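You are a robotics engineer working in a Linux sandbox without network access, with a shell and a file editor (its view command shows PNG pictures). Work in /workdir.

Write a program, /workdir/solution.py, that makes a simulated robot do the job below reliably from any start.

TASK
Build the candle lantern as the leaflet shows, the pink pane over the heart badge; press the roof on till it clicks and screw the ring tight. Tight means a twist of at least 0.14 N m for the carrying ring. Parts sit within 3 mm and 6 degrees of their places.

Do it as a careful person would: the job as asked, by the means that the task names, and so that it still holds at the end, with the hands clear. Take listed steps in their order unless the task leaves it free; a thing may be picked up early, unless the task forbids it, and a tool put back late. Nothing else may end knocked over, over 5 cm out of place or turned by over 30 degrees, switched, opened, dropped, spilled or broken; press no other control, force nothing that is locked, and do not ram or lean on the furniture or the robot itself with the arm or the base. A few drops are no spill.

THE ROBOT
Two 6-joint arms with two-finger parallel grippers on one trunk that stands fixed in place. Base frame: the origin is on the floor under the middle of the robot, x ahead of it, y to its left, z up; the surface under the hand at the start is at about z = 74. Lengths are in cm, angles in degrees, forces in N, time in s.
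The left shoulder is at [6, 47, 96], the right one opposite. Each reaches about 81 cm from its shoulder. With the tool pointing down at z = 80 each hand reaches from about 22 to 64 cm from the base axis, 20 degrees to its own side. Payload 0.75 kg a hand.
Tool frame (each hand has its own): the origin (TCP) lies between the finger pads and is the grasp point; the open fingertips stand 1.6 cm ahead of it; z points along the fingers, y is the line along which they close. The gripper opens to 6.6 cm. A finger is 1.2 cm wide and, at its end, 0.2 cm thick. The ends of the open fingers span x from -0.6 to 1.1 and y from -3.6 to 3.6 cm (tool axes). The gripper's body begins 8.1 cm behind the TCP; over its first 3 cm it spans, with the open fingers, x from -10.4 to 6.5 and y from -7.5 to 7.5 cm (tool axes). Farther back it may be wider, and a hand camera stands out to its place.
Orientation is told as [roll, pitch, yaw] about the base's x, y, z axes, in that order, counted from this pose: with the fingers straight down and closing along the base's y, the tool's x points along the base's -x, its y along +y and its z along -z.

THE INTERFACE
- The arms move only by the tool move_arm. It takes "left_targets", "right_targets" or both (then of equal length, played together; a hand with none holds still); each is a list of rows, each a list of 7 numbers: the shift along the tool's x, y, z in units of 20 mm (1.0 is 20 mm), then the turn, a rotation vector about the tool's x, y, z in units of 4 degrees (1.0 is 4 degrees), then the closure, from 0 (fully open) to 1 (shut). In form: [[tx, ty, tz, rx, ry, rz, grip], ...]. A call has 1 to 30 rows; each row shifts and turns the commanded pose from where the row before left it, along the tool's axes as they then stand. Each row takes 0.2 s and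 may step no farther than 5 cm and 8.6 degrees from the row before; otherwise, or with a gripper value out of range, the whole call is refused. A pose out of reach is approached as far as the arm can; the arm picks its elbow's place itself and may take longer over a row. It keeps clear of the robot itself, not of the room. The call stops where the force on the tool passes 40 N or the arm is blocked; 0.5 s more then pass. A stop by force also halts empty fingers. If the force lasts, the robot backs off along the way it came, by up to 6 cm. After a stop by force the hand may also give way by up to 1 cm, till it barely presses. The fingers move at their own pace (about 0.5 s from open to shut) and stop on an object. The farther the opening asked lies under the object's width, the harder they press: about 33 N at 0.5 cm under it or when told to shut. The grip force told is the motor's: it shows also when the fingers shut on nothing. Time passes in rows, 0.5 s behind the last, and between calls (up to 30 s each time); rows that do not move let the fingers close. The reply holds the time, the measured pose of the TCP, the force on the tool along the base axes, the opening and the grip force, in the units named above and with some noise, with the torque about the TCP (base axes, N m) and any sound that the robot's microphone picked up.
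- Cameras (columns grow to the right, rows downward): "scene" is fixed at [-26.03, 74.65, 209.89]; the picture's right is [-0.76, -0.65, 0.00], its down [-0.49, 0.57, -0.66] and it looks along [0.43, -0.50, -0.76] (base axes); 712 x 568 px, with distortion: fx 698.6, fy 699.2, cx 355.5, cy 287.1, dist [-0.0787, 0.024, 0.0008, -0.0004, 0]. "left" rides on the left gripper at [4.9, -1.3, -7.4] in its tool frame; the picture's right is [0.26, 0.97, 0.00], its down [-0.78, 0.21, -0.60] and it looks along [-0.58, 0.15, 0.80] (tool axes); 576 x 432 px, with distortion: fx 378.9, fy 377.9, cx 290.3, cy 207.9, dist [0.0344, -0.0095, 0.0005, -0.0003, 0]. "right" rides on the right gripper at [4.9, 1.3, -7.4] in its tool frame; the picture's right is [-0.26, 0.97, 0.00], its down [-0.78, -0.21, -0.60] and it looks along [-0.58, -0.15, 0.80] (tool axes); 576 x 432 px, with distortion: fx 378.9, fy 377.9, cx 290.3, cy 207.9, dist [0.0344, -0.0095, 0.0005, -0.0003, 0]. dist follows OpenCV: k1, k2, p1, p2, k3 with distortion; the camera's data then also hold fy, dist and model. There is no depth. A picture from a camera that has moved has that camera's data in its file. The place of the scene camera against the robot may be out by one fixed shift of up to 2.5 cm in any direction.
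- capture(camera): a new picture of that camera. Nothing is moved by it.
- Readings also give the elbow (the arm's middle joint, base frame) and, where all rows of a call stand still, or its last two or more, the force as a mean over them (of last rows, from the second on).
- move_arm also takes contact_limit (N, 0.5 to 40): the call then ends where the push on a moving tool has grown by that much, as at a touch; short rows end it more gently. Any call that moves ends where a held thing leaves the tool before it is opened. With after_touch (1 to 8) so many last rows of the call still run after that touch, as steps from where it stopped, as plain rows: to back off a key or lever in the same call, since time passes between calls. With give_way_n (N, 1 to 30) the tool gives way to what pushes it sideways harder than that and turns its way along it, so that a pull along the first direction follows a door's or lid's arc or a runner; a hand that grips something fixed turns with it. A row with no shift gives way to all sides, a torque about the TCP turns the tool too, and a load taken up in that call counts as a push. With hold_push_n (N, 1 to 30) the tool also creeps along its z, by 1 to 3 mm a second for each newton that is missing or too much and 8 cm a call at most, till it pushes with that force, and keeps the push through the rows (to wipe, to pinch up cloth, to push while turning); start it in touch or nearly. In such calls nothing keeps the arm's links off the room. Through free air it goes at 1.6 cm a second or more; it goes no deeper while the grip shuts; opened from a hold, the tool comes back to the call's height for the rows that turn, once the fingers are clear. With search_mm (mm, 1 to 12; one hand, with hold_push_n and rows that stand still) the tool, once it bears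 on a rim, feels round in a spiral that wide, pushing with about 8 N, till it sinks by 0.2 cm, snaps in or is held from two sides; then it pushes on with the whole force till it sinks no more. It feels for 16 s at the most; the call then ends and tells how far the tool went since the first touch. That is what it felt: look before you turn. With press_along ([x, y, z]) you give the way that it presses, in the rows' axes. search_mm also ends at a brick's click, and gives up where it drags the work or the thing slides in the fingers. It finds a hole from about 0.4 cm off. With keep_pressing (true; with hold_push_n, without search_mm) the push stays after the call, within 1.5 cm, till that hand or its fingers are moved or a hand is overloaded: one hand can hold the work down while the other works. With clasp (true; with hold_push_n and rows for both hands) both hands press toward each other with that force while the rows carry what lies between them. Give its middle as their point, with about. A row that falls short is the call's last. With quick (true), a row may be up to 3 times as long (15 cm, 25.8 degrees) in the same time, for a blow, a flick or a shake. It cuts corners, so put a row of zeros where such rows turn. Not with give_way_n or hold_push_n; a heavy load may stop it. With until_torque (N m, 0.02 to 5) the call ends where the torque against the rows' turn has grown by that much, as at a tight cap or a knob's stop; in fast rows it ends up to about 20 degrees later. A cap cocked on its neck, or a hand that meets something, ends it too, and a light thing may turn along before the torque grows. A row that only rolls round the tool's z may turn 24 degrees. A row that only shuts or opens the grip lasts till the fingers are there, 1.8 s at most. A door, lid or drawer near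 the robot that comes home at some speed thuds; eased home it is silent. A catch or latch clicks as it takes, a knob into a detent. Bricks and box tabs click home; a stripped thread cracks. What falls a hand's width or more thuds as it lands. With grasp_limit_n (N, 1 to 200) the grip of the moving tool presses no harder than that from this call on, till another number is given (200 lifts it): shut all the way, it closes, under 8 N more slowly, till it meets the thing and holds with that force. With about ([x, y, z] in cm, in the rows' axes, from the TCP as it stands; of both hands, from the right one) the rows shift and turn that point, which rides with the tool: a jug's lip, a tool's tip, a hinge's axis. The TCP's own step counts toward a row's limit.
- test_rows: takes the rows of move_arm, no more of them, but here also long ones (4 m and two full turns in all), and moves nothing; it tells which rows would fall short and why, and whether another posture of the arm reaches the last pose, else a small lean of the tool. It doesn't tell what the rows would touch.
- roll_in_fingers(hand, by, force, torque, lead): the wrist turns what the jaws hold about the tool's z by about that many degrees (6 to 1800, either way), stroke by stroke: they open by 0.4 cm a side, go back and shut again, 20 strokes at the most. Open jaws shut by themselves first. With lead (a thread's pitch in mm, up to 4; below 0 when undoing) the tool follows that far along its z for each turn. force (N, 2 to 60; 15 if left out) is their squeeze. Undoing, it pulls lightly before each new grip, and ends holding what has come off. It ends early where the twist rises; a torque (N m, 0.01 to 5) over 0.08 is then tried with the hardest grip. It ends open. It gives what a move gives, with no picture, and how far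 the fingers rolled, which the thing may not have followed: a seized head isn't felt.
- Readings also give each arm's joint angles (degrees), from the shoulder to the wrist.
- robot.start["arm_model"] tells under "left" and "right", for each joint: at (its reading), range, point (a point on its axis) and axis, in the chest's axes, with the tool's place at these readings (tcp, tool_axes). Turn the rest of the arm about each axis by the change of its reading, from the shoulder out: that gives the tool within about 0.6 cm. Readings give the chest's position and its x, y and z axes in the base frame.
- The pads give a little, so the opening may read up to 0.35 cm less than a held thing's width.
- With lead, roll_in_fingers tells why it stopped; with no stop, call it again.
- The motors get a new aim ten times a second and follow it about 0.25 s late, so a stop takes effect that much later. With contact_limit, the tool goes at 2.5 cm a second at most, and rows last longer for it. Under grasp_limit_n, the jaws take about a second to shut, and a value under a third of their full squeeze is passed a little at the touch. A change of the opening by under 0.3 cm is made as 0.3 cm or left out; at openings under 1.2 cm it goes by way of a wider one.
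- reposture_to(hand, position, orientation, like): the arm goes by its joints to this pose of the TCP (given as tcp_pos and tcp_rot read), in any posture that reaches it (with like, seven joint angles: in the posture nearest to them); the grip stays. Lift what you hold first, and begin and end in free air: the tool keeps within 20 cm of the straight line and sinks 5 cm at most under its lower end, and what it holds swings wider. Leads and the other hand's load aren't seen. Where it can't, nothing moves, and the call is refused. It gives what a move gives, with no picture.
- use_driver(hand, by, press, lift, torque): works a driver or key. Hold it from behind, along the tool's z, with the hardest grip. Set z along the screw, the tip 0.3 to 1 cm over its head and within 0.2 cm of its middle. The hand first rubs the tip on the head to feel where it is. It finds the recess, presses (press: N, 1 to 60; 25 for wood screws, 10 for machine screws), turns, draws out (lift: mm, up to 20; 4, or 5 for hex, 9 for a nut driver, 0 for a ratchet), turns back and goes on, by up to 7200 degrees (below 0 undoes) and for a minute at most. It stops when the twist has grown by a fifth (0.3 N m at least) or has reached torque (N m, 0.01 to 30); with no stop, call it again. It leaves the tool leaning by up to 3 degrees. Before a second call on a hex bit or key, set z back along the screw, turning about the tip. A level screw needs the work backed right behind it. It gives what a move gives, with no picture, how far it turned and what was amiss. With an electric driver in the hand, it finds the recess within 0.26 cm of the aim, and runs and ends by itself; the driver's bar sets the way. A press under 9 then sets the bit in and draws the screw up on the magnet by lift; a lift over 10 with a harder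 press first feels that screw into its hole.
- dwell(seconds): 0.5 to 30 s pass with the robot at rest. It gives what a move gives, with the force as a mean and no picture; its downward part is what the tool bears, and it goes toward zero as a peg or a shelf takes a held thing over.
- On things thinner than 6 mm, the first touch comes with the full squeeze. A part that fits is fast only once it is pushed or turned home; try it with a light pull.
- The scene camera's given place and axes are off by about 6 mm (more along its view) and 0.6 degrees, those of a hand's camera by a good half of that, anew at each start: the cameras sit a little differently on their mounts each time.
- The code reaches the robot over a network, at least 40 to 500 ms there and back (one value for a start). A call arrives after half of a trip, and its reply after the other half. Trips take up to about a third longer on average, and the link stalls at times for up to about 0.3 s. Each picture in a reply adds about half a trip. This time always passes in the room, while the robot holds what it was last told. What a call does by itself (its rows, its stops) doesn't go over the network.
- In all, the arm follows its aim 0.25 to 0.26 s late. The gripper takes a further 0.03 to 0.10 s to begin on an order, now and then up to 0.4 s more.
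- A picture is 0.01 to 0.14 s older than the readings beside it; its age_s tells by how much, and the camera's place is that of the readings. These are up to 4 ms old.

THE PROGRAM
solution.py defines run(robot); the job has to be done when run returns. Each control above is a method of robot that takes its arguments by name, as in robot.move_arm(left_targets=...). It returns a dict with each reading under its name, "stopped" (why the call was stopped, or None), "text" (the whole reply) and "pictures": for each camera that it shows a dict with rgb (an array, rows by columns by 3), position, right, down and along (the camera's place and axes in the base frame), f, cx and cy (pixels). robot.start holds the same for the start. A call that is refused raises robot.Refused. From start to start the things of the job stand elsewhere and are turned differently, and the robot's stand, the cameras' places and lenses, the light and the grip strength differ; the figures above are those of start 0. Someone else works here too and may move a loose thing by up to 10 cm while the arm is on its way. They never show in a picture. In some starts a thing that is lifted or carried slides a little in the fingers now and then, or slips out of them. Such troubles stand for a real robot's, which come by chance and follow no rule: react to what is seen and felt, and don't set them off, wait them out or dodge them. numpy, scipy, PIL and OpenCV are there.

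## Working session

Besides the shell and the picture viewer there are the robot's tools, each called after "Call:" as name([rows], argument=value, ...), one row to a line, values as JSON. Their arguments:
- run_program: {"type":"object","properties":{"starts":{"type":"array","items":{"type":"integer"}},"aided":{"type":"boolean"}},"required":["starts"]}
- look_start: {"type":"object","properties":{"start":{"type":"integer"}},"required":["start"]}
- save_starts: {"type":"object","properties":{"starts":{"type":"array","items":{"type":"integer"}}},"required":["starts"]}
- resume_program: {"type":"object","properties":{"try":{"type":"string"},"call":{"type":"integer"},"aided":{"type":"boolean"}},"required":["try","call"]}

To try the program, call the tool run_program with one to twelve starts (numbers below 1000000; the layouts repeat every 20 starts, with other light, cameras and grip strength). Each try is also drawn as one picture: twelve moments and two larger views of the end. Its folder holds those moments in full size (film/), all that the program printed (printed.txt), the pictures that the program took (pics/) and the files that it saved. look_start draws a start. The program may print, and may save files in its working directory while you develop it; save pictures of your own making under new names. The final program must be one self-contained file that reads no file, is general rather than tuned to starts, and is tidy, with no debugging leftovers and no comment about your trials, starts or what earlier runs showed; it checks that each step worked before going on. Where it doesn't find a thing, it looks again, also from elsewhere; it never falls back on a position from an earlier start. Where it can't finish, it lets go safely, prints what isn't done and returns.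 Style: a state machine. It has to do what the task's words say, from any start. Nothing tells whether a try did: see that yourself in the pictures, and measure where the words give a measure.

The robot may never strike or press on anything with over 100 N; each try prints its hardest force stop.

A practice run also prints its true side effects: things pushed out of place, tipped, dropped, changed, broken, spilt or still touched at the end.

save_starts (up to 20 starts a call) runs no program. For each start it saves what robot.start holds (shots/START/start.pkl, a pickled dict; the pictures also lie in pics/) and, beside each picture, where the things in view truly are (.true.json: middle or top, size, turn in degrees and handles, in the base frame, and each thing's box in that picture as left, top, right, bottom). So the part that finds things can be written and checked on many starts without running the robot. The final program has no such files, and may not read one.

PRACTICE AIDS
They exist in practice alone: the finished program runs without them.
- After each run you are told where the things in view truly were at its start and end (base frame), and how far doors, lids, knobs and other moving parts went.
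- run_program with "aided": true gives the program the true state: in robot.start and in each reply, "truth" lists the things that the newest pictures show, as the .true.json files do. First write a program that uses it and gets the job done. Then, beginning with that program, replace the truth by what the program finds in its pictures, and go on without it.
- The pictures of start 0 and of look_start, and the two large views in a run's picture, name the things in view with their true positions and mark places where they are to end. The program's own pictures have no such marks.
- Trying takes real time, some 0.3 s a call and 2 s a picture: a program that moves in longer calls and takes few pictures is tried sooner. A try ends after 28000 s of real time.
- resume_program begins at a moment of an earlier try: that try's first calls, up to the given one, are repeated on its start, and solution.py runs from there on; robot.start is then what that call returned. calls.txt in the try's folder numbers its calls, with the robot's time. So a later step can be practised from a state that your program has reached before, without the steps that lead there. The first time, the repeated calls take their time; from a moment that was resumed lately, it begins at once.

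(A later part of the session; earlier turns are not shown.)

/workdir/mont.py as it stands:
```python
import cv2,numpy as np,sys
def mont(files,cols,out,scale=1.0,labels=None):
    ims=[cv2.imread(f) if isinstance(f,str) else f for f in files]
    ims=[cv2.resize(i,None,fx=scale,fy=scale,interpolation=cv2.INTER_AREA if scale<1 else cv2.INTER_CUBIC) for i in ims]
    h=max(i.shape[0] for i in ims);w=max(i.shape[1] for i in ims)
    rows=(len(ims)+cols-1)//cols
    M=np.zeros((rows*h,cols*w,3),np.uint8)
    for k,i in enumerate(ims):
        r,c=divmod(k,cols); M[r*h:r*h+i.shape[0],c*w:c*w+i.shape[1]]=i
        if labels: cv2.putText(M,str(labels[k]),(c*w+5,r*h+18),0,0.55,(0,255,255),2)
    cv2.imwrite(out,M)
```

View /workdir/v/a.png

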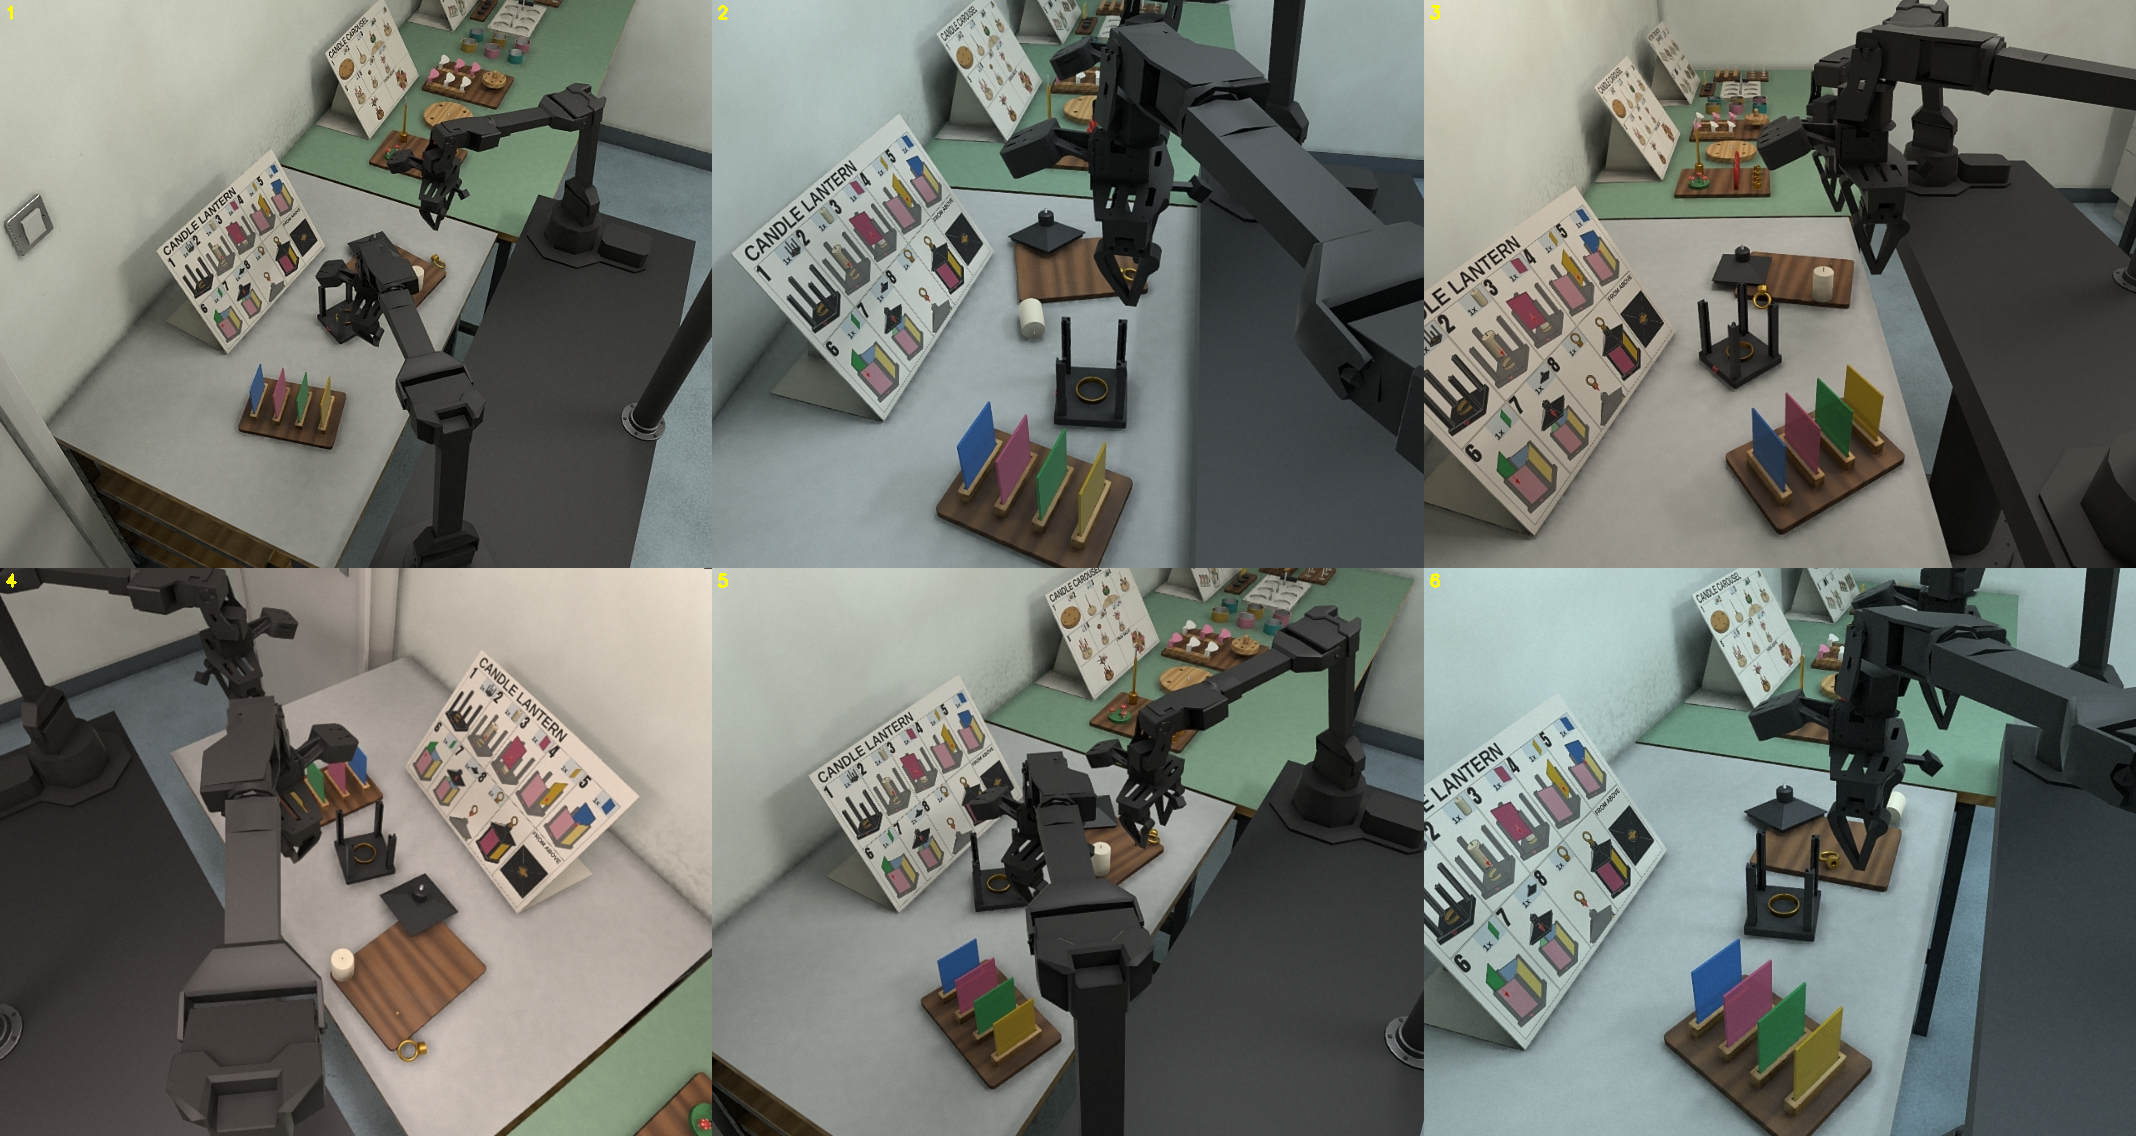

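View /workdir/v/b.png

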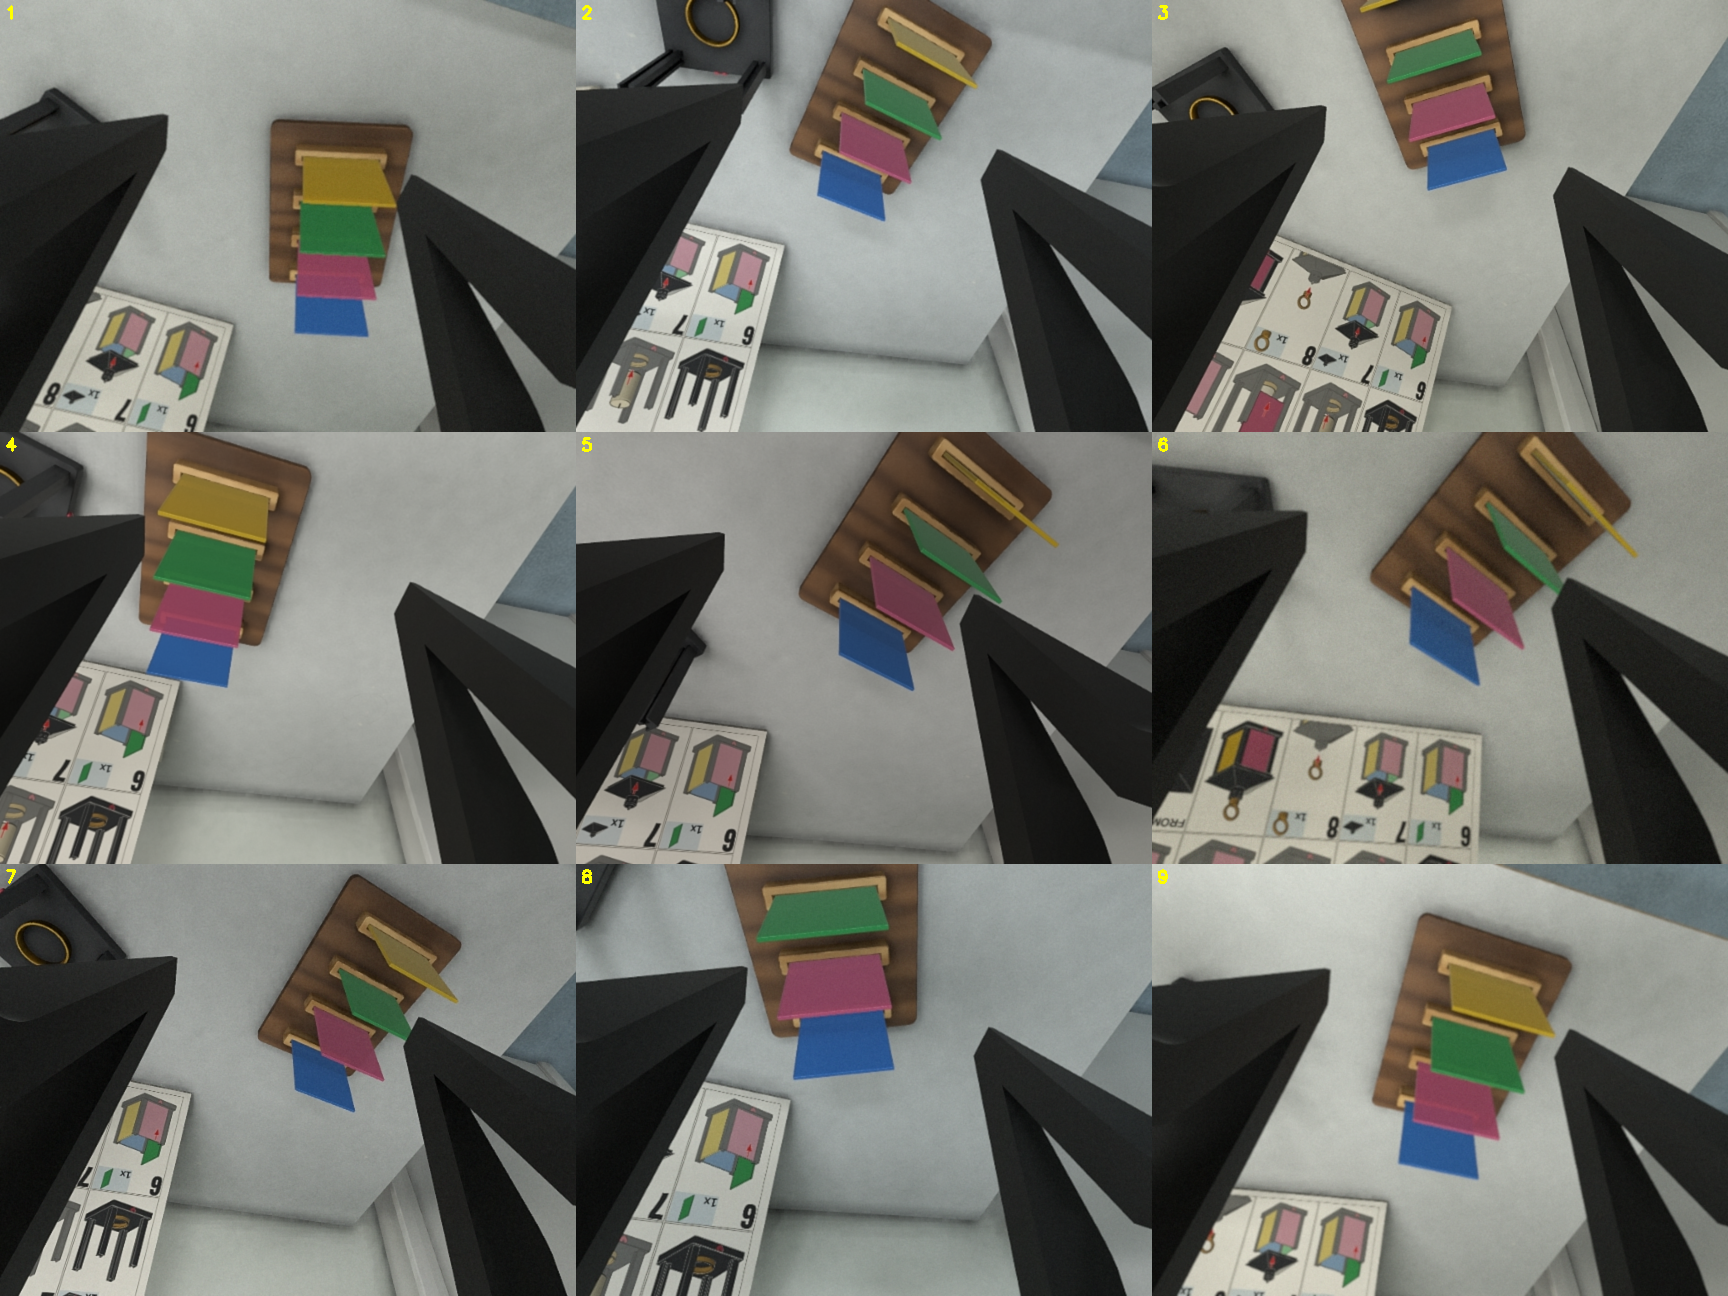

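View /workdir/v/c.png

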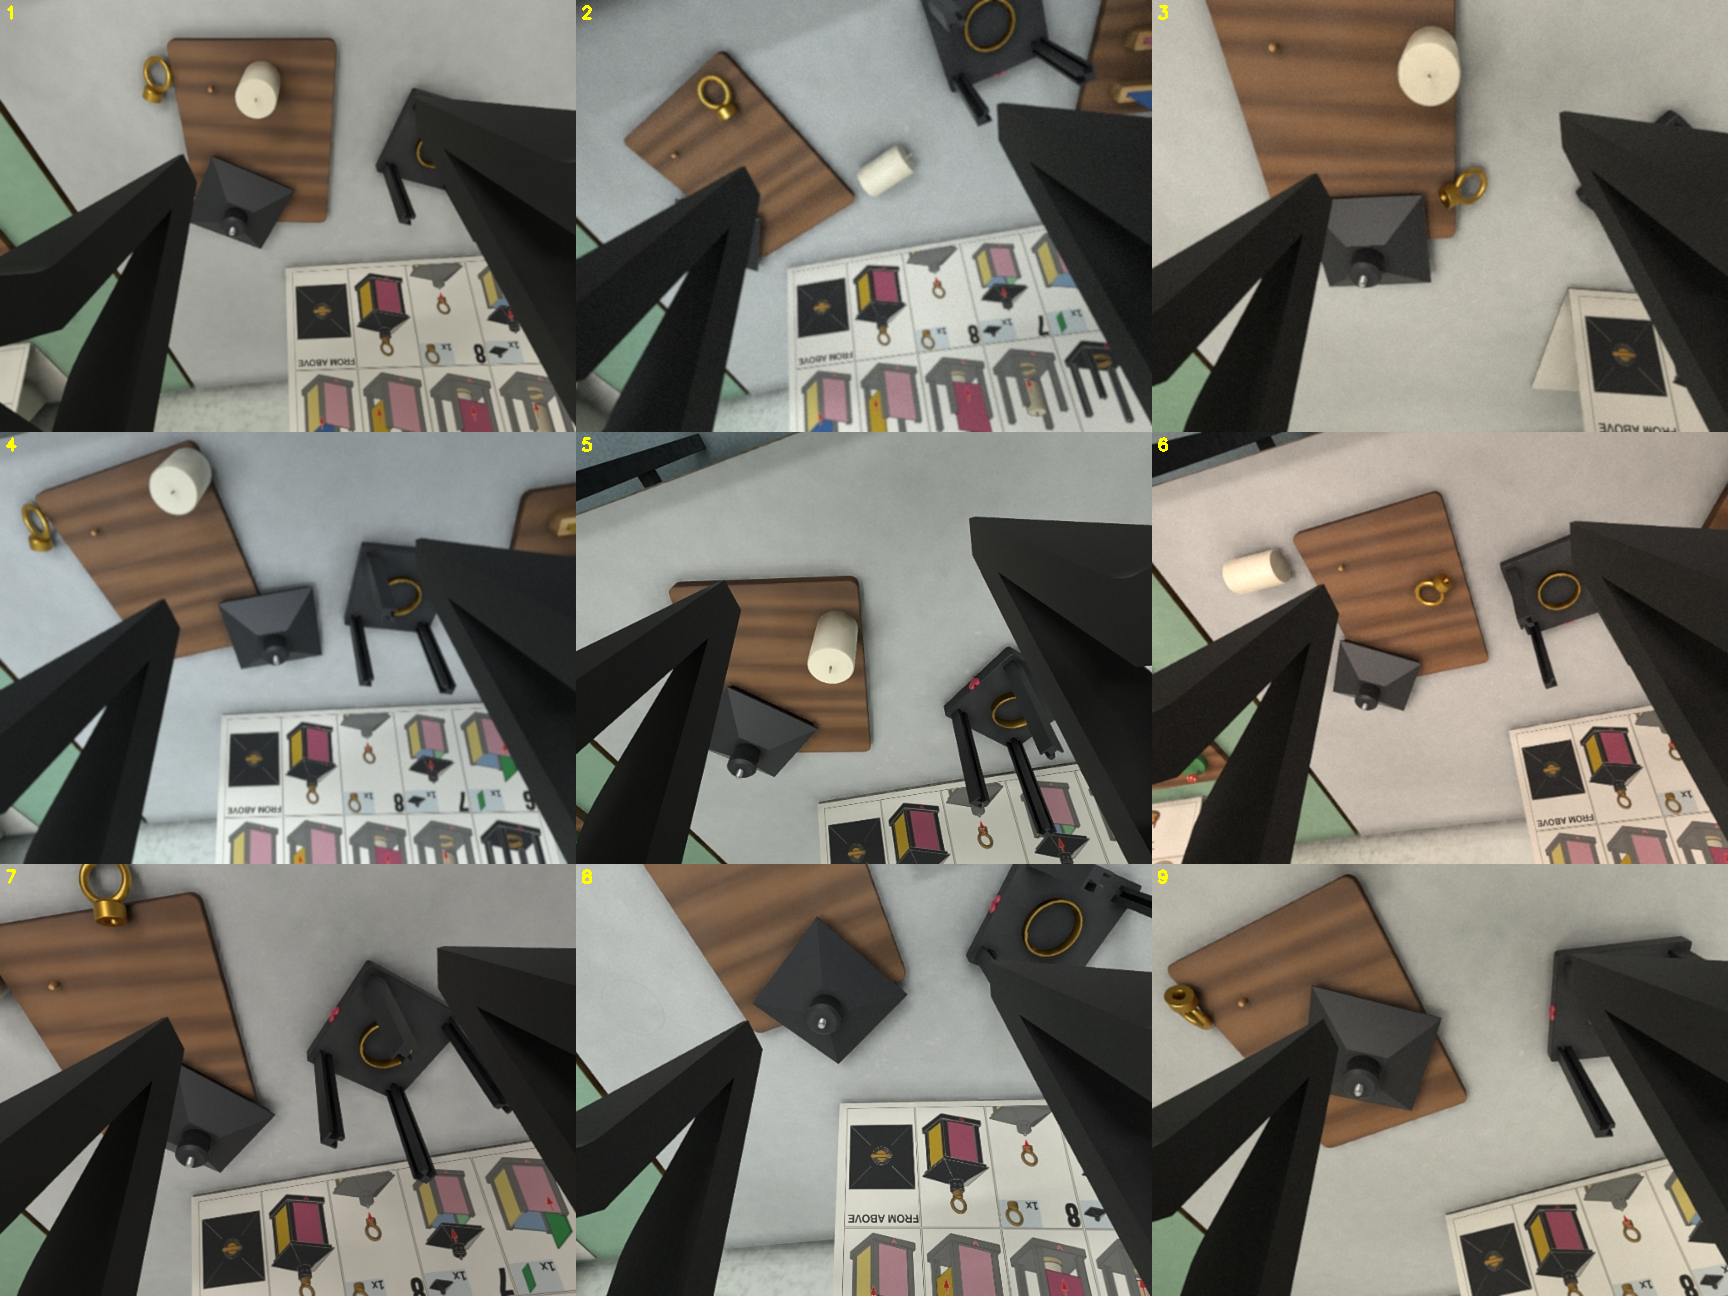

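```bash
cd /workdir; mkdir -p src; cat > src/probe_base.py <<'E'
import numpy as np, pickle, time, os
from scipy.spatial.transform import Rotation as Rot
R0=np.diag([-1.,1.,-1.])
def rpy2R(r): return Rot.from_euler('xyz',r,degrees=True).as_matrix()@R0
def R2rpy(R): return Rot.from_matrix(R@R0).as_euler('xyz',degrees=True)
class P:
    def __init__(s,robot):
        s.r=robot; s.last=robot.start; s.log=[('start',{},robot.start)]
        s.cmd={h:(np.array(robot.start[h+'_tcp_pos']),rpy2R(robot.start[h+'_tcp_rot'])) for h in('left','right')}
        s.grip={'left':0.,'right':0.}
    def call(s,name,**k):
        t=time.time()
        rep=getattr(s.r,name)(**k); s.log.append((name,k,rep))
        if 'left_tcp_pos' in rep: s.last=rep
        s.dt=time.time()-t
        return rep
    def pose(s,h): return np.array(s.last[h+'_tcp_pos']),rpy2R(s.last[h+'_tcp_rot'])
    def rows(s,h,p,R,step=3.,ang=7.):
        p0,Ra=s.cmd[h]; rv=Rot.from_matrix(Ra.T@R).as_rotvec()
        n=int(max(1,np.ceil(np.linalg.norm(p-p0)/step),np.ceil(np.degrees(np.linalg.norm(rv))/ang)))
        out=[];Rc=Ra
        for i in range(n):
            out.append([*(Rc.T@(p-p0)/n/2),*(np.degrees(rv)/n/4),s.grip[h]]); Rc=Rc@Rot.from_rotvec(rv/n).as_matrix()
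        return [[float(x) for x in r] for r in out]
    def go(s,h,p,R,step=3.,ang=7.,quiet=False,**k):
        p=np.array(p,float); rows=s.rows(h,p,R,step,ang)
        for i in range(0,len(rows),30):
            rep=s.call('move_arm',**{h+'_targets':rows[i:i+30]},**k)
        s.cmd[h]=(p,R)
        q,Q=s.pose(h)
        if not quiet: print(h,'cmd',p.round(2),R2rpy(R).round(1),'err',(q-p).round(2),np.degrees(Rot.from_matrix(Q@R.T).as_rotvec()).round(1),'F',rep[h+'_contact_force'],'J',rep[h+'_joint angles'],rep['stopped'],list(rep.get('pictures',{})),'t',rep['time_s'],'dt %.1f'%s.dt)
        return rep
    def snap(s,h):
        rep=s.call('capture',camera=h); return rep
    def save(s,name='log.pkl'):
        pickle.dump(s.log,open(name,'wb'))
def mount(robot,h):
    pic=robot.start['pictures'][h]; p=np.array(robot.start[h+'_tcp_pos']);R=rpy2R(robot.start[h+'_tcp_rot'])
    return R.T@(pic['position']-p), R.T@np.array([pic['right'],pic['down'],pic['along']]).T
def lookat(robot,h,target,dist,rpy,pix=(0,-0.15)):
    c,C=mount(robot,h); R=rpy2R(rpy); d=np.array([pix[0],pix[1],1.]);d/=np.linalg.norm(d)
    return np.array(target)-R@(c+C@d*dist),R
E
cat src/probe_base.py > solution.py; cat >> solution.py <<'E'
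def run(robot):
    print(os.getcwd(), [a for a in dir(robot) if not a.startswith('_')])
    print(robot.start.get('truth'))
    s=P(robot)
    p,R=s.cmd['left']
    rep=s.go('left',p,R); print(rep['text']); print(rep.keys())
    rep=s.snap('left'); print(rep['text']); print(rep.keys())
    s.go('right',[30,-25,105],rpy2R([0,0,0]))
    fr=np.array([36.9,5.3,80])
    for rpy,d in (([0,0,0],26),([0,20,0],24),([0,20,-45],22),([0,0,42],24),([0,30,42],22),([0,-20,42],24),([0,0,-90],24)):
        s.go('left',*lookat(robot,'left',fr,d,rpy)); s.snap('left')
    s.go('left',[40,15,105],rpy2R([0,0,0]));s.snap('left')
    s.go('left',[40,10,105],rpy2R([0,-20,0]));s.snap('left')
    s.go('left',[35,25,105],rpy2R([0,0,0]))
    for tgt,rpy,d in (([47.1,-24.9,79],[0,0,0],18),([47.1,-24.9,79],[0,-25,0],18),([41,-12.3,76],[0,0,0],14),([41,-12.3,76],[0,30,0],15),([30,-27,79],[0,0,0],16)):
        s.go('right',*lookat(robot,'right',tgt,d,rpy)); s.snap('right')
    s.go('right',[30,-25,105],rpy2R([0,0,0]))
    s.save()
E
```

```text
(no output)
```

Call:
run_program(starts=[0], aided=true)

```text
start 0: the program ran to its end; ended at 40 s after 33 calls; force stops 0; side effects: none; picture: runs/002_start0/film.png
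truly, at the start (base frame, cm): lantern frame middle [36.9, 5.3, 79.9], turned -138.0 degrees; cream lantern candle middle [30.0, -27.0, 78.1], turned -127.0 degrees; pink pane middle [45.1, 24.0, 80.3], turned -76.0 degrees; yellow pane middle [35.4, 21.6, 80.3], turned -76.0 degrees; blue pane middle [50.0, 25.2, 80.3], turned -76.0 degrees; green pane middle [40.3, 22.8, 80.3], turned -76.0 degrees; lantern roof middle [47.1, -24.9, 78.1], turned -158.0 degrees; carrying ring middle [41.0, -12.3, 75.9], turned 157.0 degrees; roof board middle [38.1, -17.2, 75.0], turned -71.0 degrees; pane board middle [42.7, 23.4, 75.5], turned -76.0 degrees
truly, at the end (base frame, cm): lantern frame middle [36.9, 5.3, 79.9], turned -138.0 degrees; cream lantern candle middle [30.0, -27.0, 78.1], turned -127.0 degrees; pink pane middle [45.1, 24.0, 80.3], turned -76.0 degrees; blue pane middle [50.0, 25.2, 80.3], turned -76.0 degrees; lantern roof middle [47.1, -24.9, 78.1], turned -158.0 degrees; carrying ring middle [41.0, -12.3, 75.9], turned 157.0 degrees; pane board middle [42.7, 23.4, 75.5], turned -76.0 degrees; roof board middle [38.1, -17.2, 75.0], turned -71.0 degrees; lantern leaflet middle [70.6, 11.3, 87.3], turned -77.0 degrees
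 0.04  0.02 -0.1 ] [ 0.7 -0.4  0.7] F [-7.6, 8.2, -2.9] J [49.8, 51.2, 0.0, 31.8, 15.5, 109.6, 54.1] None [] t 6.3 dt 1.3
left cmd [35.44  4.79 93.07] [ -0.  20. -45.] err [ 0.35 -0.03  0.01] [0.1 0.1 0.9] F [-1.6, 2.3, 1.0] J [53.5, 62.7, 0.0, 13.1, 3.9, 124.1, 11.0] None [] t 8.5 dt 2.1
left cmd [3.353e+01 7.000e-02 9.382e+01] [ 0.  0. 42.] err [ 0.19 -0.1  -1.  ] [ 1.2  0.6 -0.2] F [4.1, -7.0, -0.5] J [59.5, 43.8, 0.0, 47.7, 0.0, 89.8, 101.2] None [] t 11.9 dt 3.5
left cmd [39.03  5.34 92.99] [ 0. 30. 42.] err [ 0.45 -0.16  0.1 ] [ 0.3 -0.4  0.6] F [2.3, -2.1, 1.8] J [40.8, 40.7, 0.0, 57.7, 29.4, 85.8, 80.1] None [] t 13.8 dt 1.7
left cmd [30.28 -2.85 90.93] [ -0. -20.  42.] err [0.18 0.09 0.21] [ 0.2  0.2 -0.3] F [-3.3, 9.1, -1.5] J [70.3, 53.9, 0.0, 34.1, -18.6, 99.5, 110.0] None [] t 16.4 dt 2.4
left cmd [35.27 11.31 93.82] [  0.   0. -90.] err [ 0.01 -0.24 -0.73] [0.4 0.1 0.5] F [4.9, -6.4, -0.8] J [50.9, 23.8, 0.0, 81.6, -0.2, 75.0, -38.5] None [] t 21.0 dt 4.5
left cmd [ 40.  15. 105.] [0. 0. 0.] err [-0.32 -0.16 -0.28] [ 0.2  0.4 -0.6] F [-4.3, 4.9, -2.8] J [43.7, 22.3, 0.0, 61.6, 0.1, 96.5, 43.1] None [] t 24.4 dt 3.9
left cmd [ 40.  10. 105.] [  0. -20.   0.] err [-0.06 -0.25 -0.89] [0.6 1.  0. ] F [5.6, -7.5, 1.9] J [53.7, 21.3, 0.0, 66.3, -15.7, 81.7, 54.4] None [] t 25.9 dt 1.4
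left cmd [ 35.  25. 105.] [0. 0. 0.] err [ 0.32 -0.46 -0.19] [-0.1 -0.   0.1] F [5.8, -3.6, 1.1] J [37.4, 1.9, 0.0, 90.0, 0.1, 88.1, 37.5] None [] t 27.9 dt 2.0
right cmd [ 43.86 -24.15  87.59] [0. 0. 0.] err [-0.54 -0.01  0.12] [ 0.2  0.3 -0. ] F [-4.5, -2.9, -0.2] J [31.3, 22.8, 0.0, 94.3, 0.4, 63.1, 31.1] None [] t 30.1 dt 3.2
right cmd [ 40.53 -24.15  85.41] [  0. -25.   0.] err [ 0.11  0.07 -0.17] [ 0.3  0.8 -0.3] F [3.2, 2.9, -1.7] J [40.9, 13.7, 0.0, 118.9, -30.0, 32.3, 64.6] None [] t 31.7 dt 1.5
right cmd [ 39.58 -12.03  81.06] [0. 0. 0.] err [ 0.03 -0.21  0.24] [ 0.1 -0.  -0.1] F [-4.2, -3.7, 0.6] J [45.9, 36.3, 0.0, 84.5, 0.1, 59.1, 46.0] None [] t 33.6 dt 1.7
right cmd [ 42.34 -11.91  82.08] [ 0. 30.  0.] err [-0.05  0.08  0.14] [-0.  -0.4 -0.2] F [-7.0, -6.1, 0.3] J [37.3, 59.1, 0.0, 43.8, 17.9, 100.9, 37.1] None [] t 35.4 dt 2.0
right cmd [ 27.67 -26.49  85.82] [0. 0. 0.] err [0.26 0.21 0.14] [ 0.4  0.3 -0.1] F [4.1, 2.8, -1.3] J [43.0, 3.0, 0.0, 128.0, 0.6, 48.9, 42.7] None [] t 37.9 dt 2.8
right cmd [ 30. -25. 105.] [0. 0. 0.] err [-0.5  -0.01 -0.32] [-0.1  0.5  0. ] F [-0.3, 0.1, -2.3] J [42.9, -6.7, 0.0, 100.2, 0.3, 87.0, 42.9] None [] t 40.2 dt 2.1
```

```bash
cd /workdir; ls runs/* runs/*/pics runs/*/film | head -90; head -60 runs/002_start0/printed.txt | cut -c1-900; cat runs/002_start0/calls.txt | head -8 | cut -c1-200
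```

```text
runs/002_start0:
calls.txt
film
film.png
log.pkl
pics
printed.txt
solution.py

runs/002_start0/film:
00_0s.png
01_6s.png
02_6s.png
03_12s.png
04_21s.png
05_21s.png
06_28s.png
07_28s.png
08_34s.png
09_40s.png
10_40s.png
11_40s.png

runs/002_start0/pics:
000_left.json
000_left.png
000_right.json
000_right.png
000_scene.json
000_scene.png
002_left.json
002_left.png
005_left.json
005_left.png
008_left.json
008_left.png
010_left.json
010_left.png
013_left.json
013_left.png
015_left.json
015_left.png
017_left.json
017_left.png
020_left.json
020_left.png
022_left.json
022_left.png
024_left.json
024_left.png
028_right.json
028_right.png
030_right.json
030_right.png
033_right.json
033_right.png
035_right.json
035_right.png
037_right.json
037_right.png
/workdir/runs/002_start0 ['Refused', 'start']
[{'name': 'lantern frame', 'centre': [36.9, 5.3, 79.9], 'size': [10.0, 10.2, 11.8], 'yaw': -138.0, 'tilt': 0, 'foot_top_z': [74.0, 85.8]}, {'name': 'cream lantern candle', 'centre': [30.0, -27.0, 78.1], 'size': [3.8, 3.8, 5.8], 'yaw': -127.0, 'tilt': 0, 'foot_top_z': [75.2, 81.0]}, {'name': 'pink pane', 'centre': [45.1, 24.0, 80.3], 'size': [7.3, 0.3, 10.0], 'yaw': -76.0, 'tilt': 0, 'foot_top_z': [75.3, 85.3]}, {'name': 'yellow pane', 'centre': [35.4, 21.6, 80.3], 'size': [7.3, 0.3, 10.0], 'yaw': -76.0, 'tilt': 0, 'foot_top_z': [75.3, 85.3]}, {'name': 'blue pane', 'centre': [50.0, 25.2, 80.3], 'size': [7.3, 0.3, 10.0], 'yaw': -76.0, 'tilt': 0, 'foot_top_z': [75.3, 85.3]}, {'name': 'green pane', 'centre': [40.3, 22.8, 80.3], 'size': [7.3, 0.3, 10.0], 'yaw': -76.0, 'tilt': 0, 'foot_top_z': [75.3, 85.3]}, {'name': 'lantern roof', 'centre': [47.1, -24.9, 78.1], 'size': [10.6, 10.6, 6.3], 'ya
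left cmd [ 29.87  19.09 109.1 ] [ 0.9  0.8 -0.2] err [-0.03  0.03  0.01] [ 0.1 -0.  -0. ] F [-1.3, 1.9, -1.2] J [49.4, 2.6, 0.0, 80.9, 0.0, 97.8, 49.2] None [] t 0.8 dt 0.8
time_s: 0.8
left_tcp_pos: [29.84, 19.12, 109.11]
left_tcp_rot: [1.0, 0.8, -0.2]
left_contact_force: [-1.3, 1.9, -1.2]
left_mean force: [-0.69, 0.28, -0.63]
left_torque: [-0.03, -0.08, 0.04]
left_opening: 6.59
left_finger_force: 0.1
left_joint angles: [49.4, 2.6, 0.0, 80.9, 0.0, 97.8, 49.2]
left_elbow: [10.81, 41.39, 125.7]
right_tcp_pos: [33.41, -11.14, 99.82]
right_tcp_rot: [-0.9, 0.8, 0.3]
right_contact_force: [0.5, 1.0, 0.4]
right_mean force: [0.29, 0.95, 0.42]
right_torque: [-0.1, 0.02, -0.06]
right_opening: 6.59
right_finger_force: 0.0
right_joint angles: [52.6, 19.6, 0.0, 75.2, 0.1, 86.5, 52.2]
right_elbow: [15.49, -34.6, 122.31]
left joints allow a turn about the tool's z of: [220.0, -120.0]
chest position: [-0.01, -0.02, 96.01]
chest axes: [[1.0, 0.0, 0.0], [0.0, 1.0, 0.0], [0.0, 0.0, 1.0]]
dict_keys(['stopped', 'text', 'time_s', 'left_tcp_pos', 'left_tcp_rot', 'left_contact_force', 'left_mean force', 'left_torque', 'left_opening', 'left_finger_force', 'left_joint angles', 'left_elbow', 'right_tcp_pos', 'right_tcp_rot', 'right_contact_force', 'right_mean force', 'right_torque', 'right_opening', 'right_finger_force', 'right_joint angles', 'right_elbow', "left joints allow a turn about the tool's z of", 'chest position', 'chest axes', 'truth', 'pictures'])
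taken
dict_keys(['stopped', 'text', 'taken', 'truth', 'pictures'])
right cmd [ 30. -25. 105.] [0. 0. 0.] err [-0.03  0.34 -0.01] [ 0.2 -0.  -0.1] F [4.1, 3.2, 2.6] J [42.9, -6.1, 0.0, 98.9, 0.2, 87.0, 43.0] None [] t 2.8 dt 1.6
left cmd [29.98  3.43 95.58] [0. 0. 0.] err [-0.11  0.21  0.07] [ 0.6  0.1 -0.1] F [-2.7, 7.1, -1.9] J [61.2, 29.4, 0.0, 67.5, -0.2, 83.7, 61.1] None [] t 4.8 dt 1.9
left cmd [35.98  3.67 95.04] [ 0. 20.  0.] err [ 0.04  0.02 -0.1 ] [ 0.7 -0.4  0.7] F [-7.6, 8.2, -2.9] J [49.8, 51.2, 0.0, 31.8, 15.5, 109.6, 54.1] None [] t 6.3 dt 1.3
left cmd [35.44  4.79 93.07] [ -0.  20. -45.] err [ 0.35 -0.03  0.01] [0.1 0.1 0.9] F [-1.6, 2.3, 1.0] J [53.5, 62.7, 0.0, 13.1, 3.9, 124.1, 11.0] None [] t 8.5 dt 2.1
left cmd [3.353e+01 7.000e-02 9.382e+01] [ 0.  0. 42.] err [ 0.19 -0.1  -1.  ] [ 1.2  0.6 -0.2] F [4.1, -7.0, -0.5] J [59.5, 43.8, 0.0, 47.7, 0.0, 89.8, 101.2] None [] t 11.9 dt 3.5
left cmd [39.03  5.34 92.99] [ 0. 30. 42.] err [ 0.45 -0.16  0.1 ] [ 0.3 -0.4  0.6] F [2.3, -2.1, 1.8] J [40.8, 40.7, 0.0, 57.7, 29.4, 85.8, 80.1] None [] t 13.8 dt 1.7
left cmd [30.28 -2.85 90.93] [ -0. -20.  42.] err [0.18 0.09 0.21] [ 0.2  0.2 -0.3] F [-3.3, 9.1, -1.5] J [70.3, 53.9, 0.0, 34.1, -18.6, 99.5, 110.0] None [] t 16.4 dt 2.4
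left cmd [35.27 11.31 93.82] [  0.   0. -90.] err [ 0.01 -0.24 -0.73] [0.4 0.1 0.5] F [4.9, -6.4, -0.8] J [50.9, 23.8, 0.0, 81.6, -0.2, 75.0, -38.5] None [] t 21.0 dt 4.5
left cmd [ 40.  15. 105.] [0. 0. 0.] err [-0.32 -0.16 -0.28] [ 0.2  0.4 -0.6] F [-4.3, 4.9, -2.8] J [43.7, 22.3, 0.0, 61.6, 0.1, 96.5, 43.1] None [] t 24.4 dt 3.9
left cmd [ 40.  10. 105.] [  0. -20.   0.] err [-0.06 -0.25 -0.89] [0.6 1.  0. ] F [5.6, -7.5, 1.9] J [53.7, 21.3, 0.0, 66.3, -15.7, 81.7, 54.4] None [] t 25.9 dt 1.4
left cmd [ 35.  25. 105.] [0. 0. 0.] err [ 0.32 -0.46 -0.19] [-0.1 -0.   0.1] F [5.8, -3.6, 1.1] J [37.4, 1.9, 0.0, 90.0, 0.1, 88.1, 37.5] None [] t 27.9 dt 2.0
right cmd [ 43.86 -24.15  87.59] [0. 0. 0.] err [-0.54 -0.01  0.12] [ 0.2  0.3 -0. ] F [-4.5, -2.9, -0.2] J [31.3, 22.8, 0.0, 94.3, 0.4, 63.1, 31.1] None [] t 30.1 dt 3.2
right cmd [ 40.53 -24.15  85.41] [  0. -25.   0.] err [ 0.11  0.07 -0.17] [ 0.3  0.8 -0.3] F [3.2, 2.9, -1.7] J [40.9, 13.7, 0.0, 118.9, -30.0, 32.3, 64.6] None [] t 31.7 dt 1.5
right cmd [ 39.58 -12.03  81.06] [0. 0. 0.] err [ 0.03 -0.21  0.24] [ 0.1 -0.  -0.1] F [-4.2, -3.7, 0.6] J [45.9, 36.3, 0.0, 84.5, 0.1, 59.1, 46.0] None [] t 33.6 dt 1.7
right cmd [ 42.34 -11.91  82.08] [ 0. 30.  0.] err [-0.05  0.08  0.14] [-0.  -0.4 -0.2] F [-7.0, -6.1, 0.3] J [37.3, 59.1, 0.0, 43.8, 17.9, 100.9, 37.1] None [] t 35.4 dt 2.0
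right cmd [ 27.67 -26.49  85.82] [0. 0. 0.] err [0.26 0.21 0.14] [ 0.4  0.3 -0.1] F [4.1, 2.8, -1.3] J [43.0, 3.0, 0.0, 128.0, 0.6, 48.9, 42.7] None [] t 37.9 dt 2.8
right cmd [ 30. -25. 105.] [0. 0. 0.] err [-0.5  -0.01 -0.32] [-0.1  0.5  0. ] F [-0.3, 0.1, -2.3] J [42.9, -6.7, 0.0, 100.2, 0.3, 87.0, 42.9] None [] t 40.2 dt 2.1
1 0.8 s move_arm
2 0.9 s capture
3 2.8 s move_arm
4 4.8 s move_arm
5 5.0 s capture
6 6.3 s move_arm
7 6.4 s capture
8 8.5 s move_arm
```

```bash
cd /workdir; python3 -c "
from mont import *
import glob
f=sorted(glob.glob('runs/002_start0/pics/0*_left.png'))[2:]
mont([cv2.imread(x)[::-1,::-1] for x in f],3,'v/a.png',labels=[x[-12:] for x in f])
f=sorted(glob.glob('runs/002_start0/pics/0*_right.png'))[1:]
mont([cv2.imread(x)[::-1,::-1] for x in f],3,'v/b.png',labels=[x[-13:] for x in f])
"
```

```text
(no output)
```

View /workdir/v/a.png

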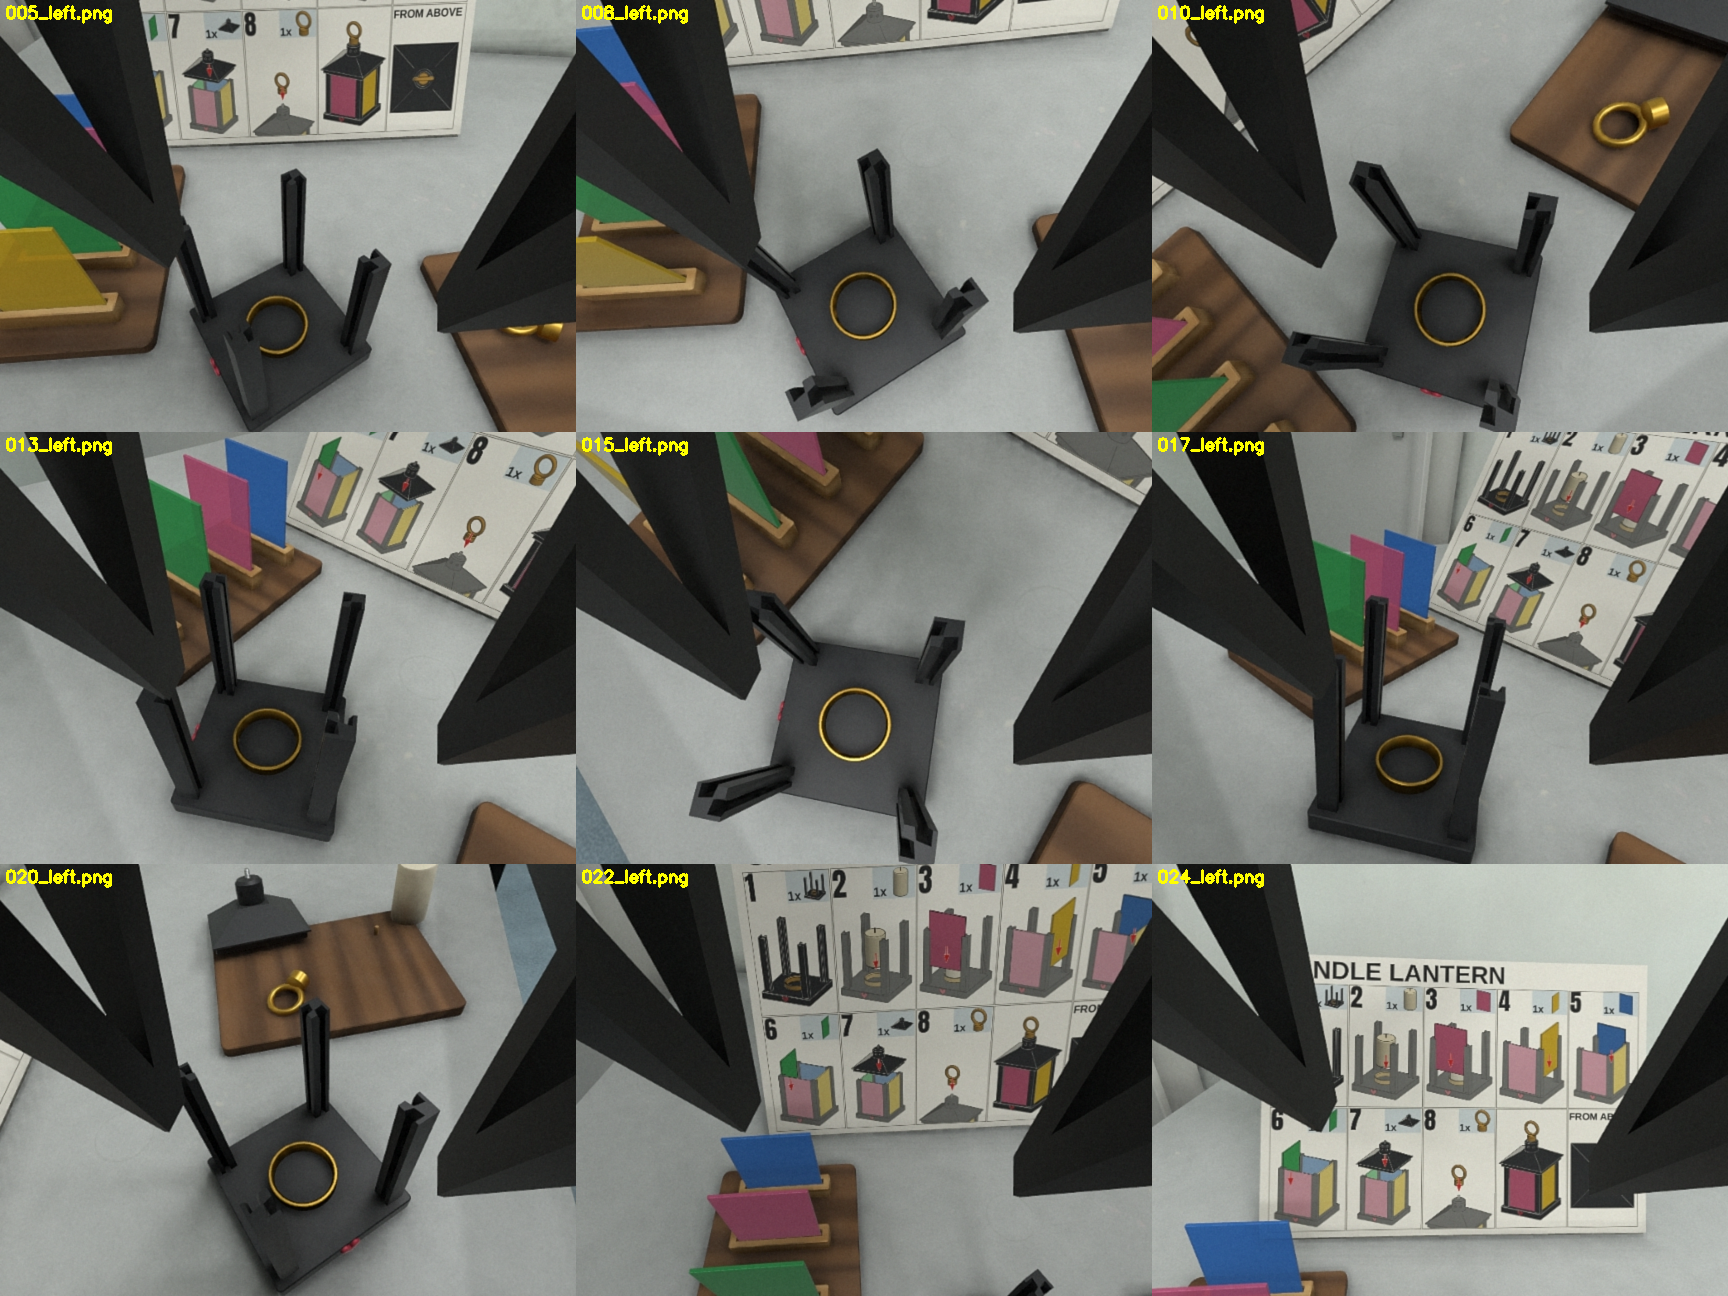

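View /workdir/v/b.png

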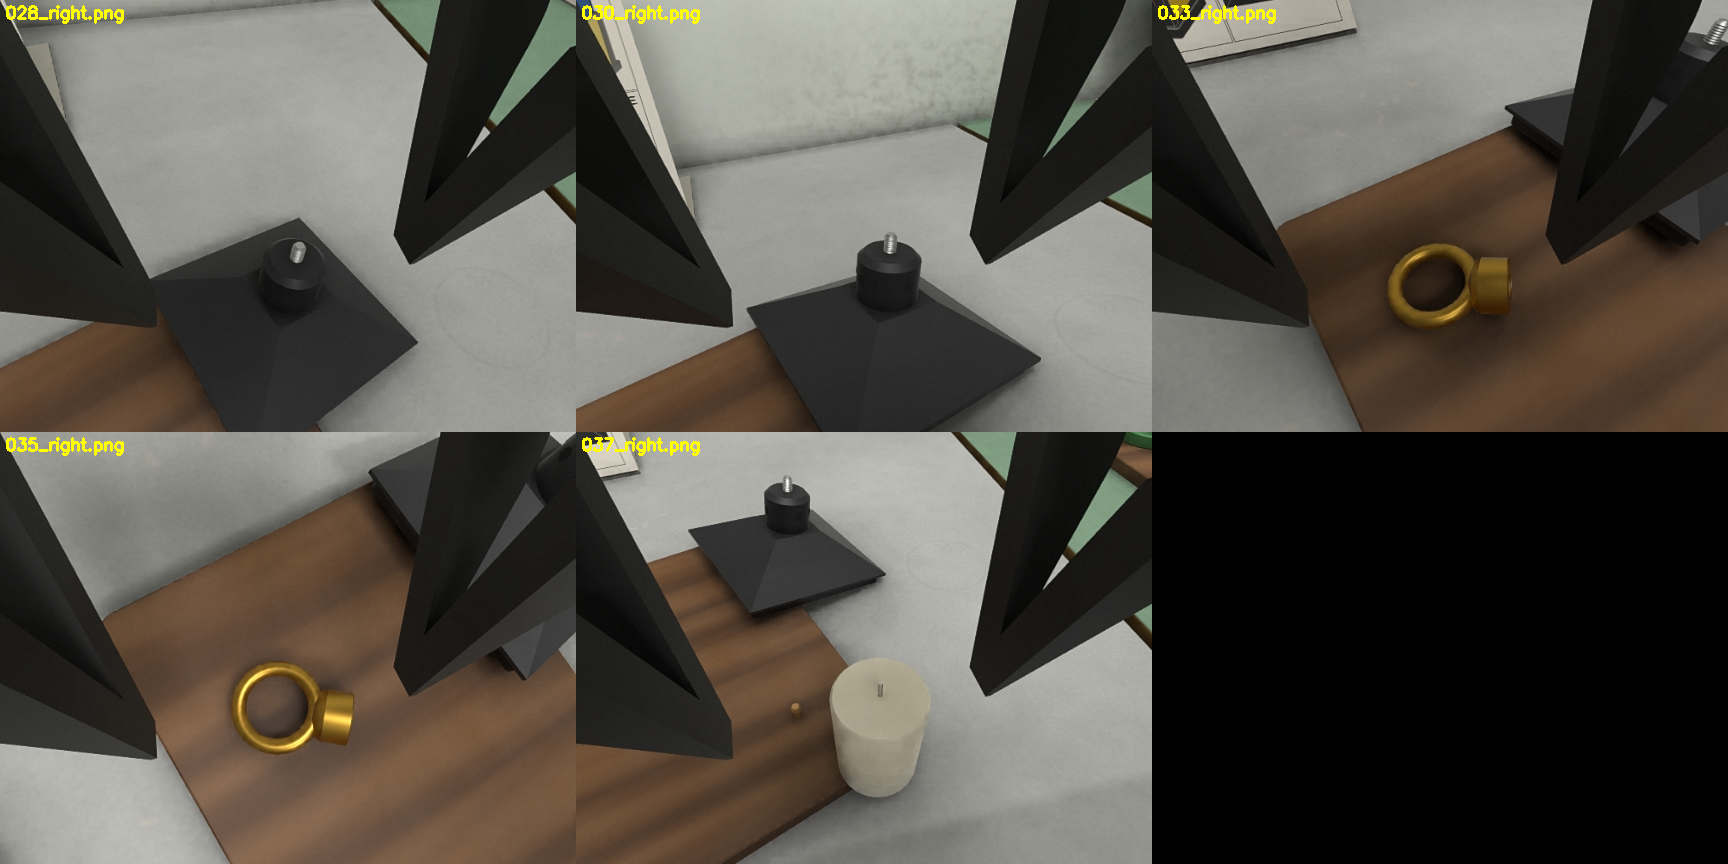

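```bash
cd /workdir; python3 -c "
from mont import *
def crop(f,x,y,w,h,s,g=0.55):
    i=cv2.imread('runs/002_start0/pics/'+f)[::-1,::-1][y:y+h,x:x+w]
    i=cv2.resize(i,None,fx=s,fy=s,interpolation=cv2.INTER_CUBIC)
    return np.clip((i/255.)**g*255*1.3,0,255).astype(np.uint8)
mont([crop('015_left.png',105,320,110,80,5),crop('015_left.png',295,350,110,80,5),crop('015_left.png',320,175,110,80,5),crop('010_left.png',120,310,110,80,5),crop('008_left.png',190,350,110,80,5),crop('013_left.png',290,265,110,80,5)],3,'v/a.png')
"
```

```text
(no output)
```

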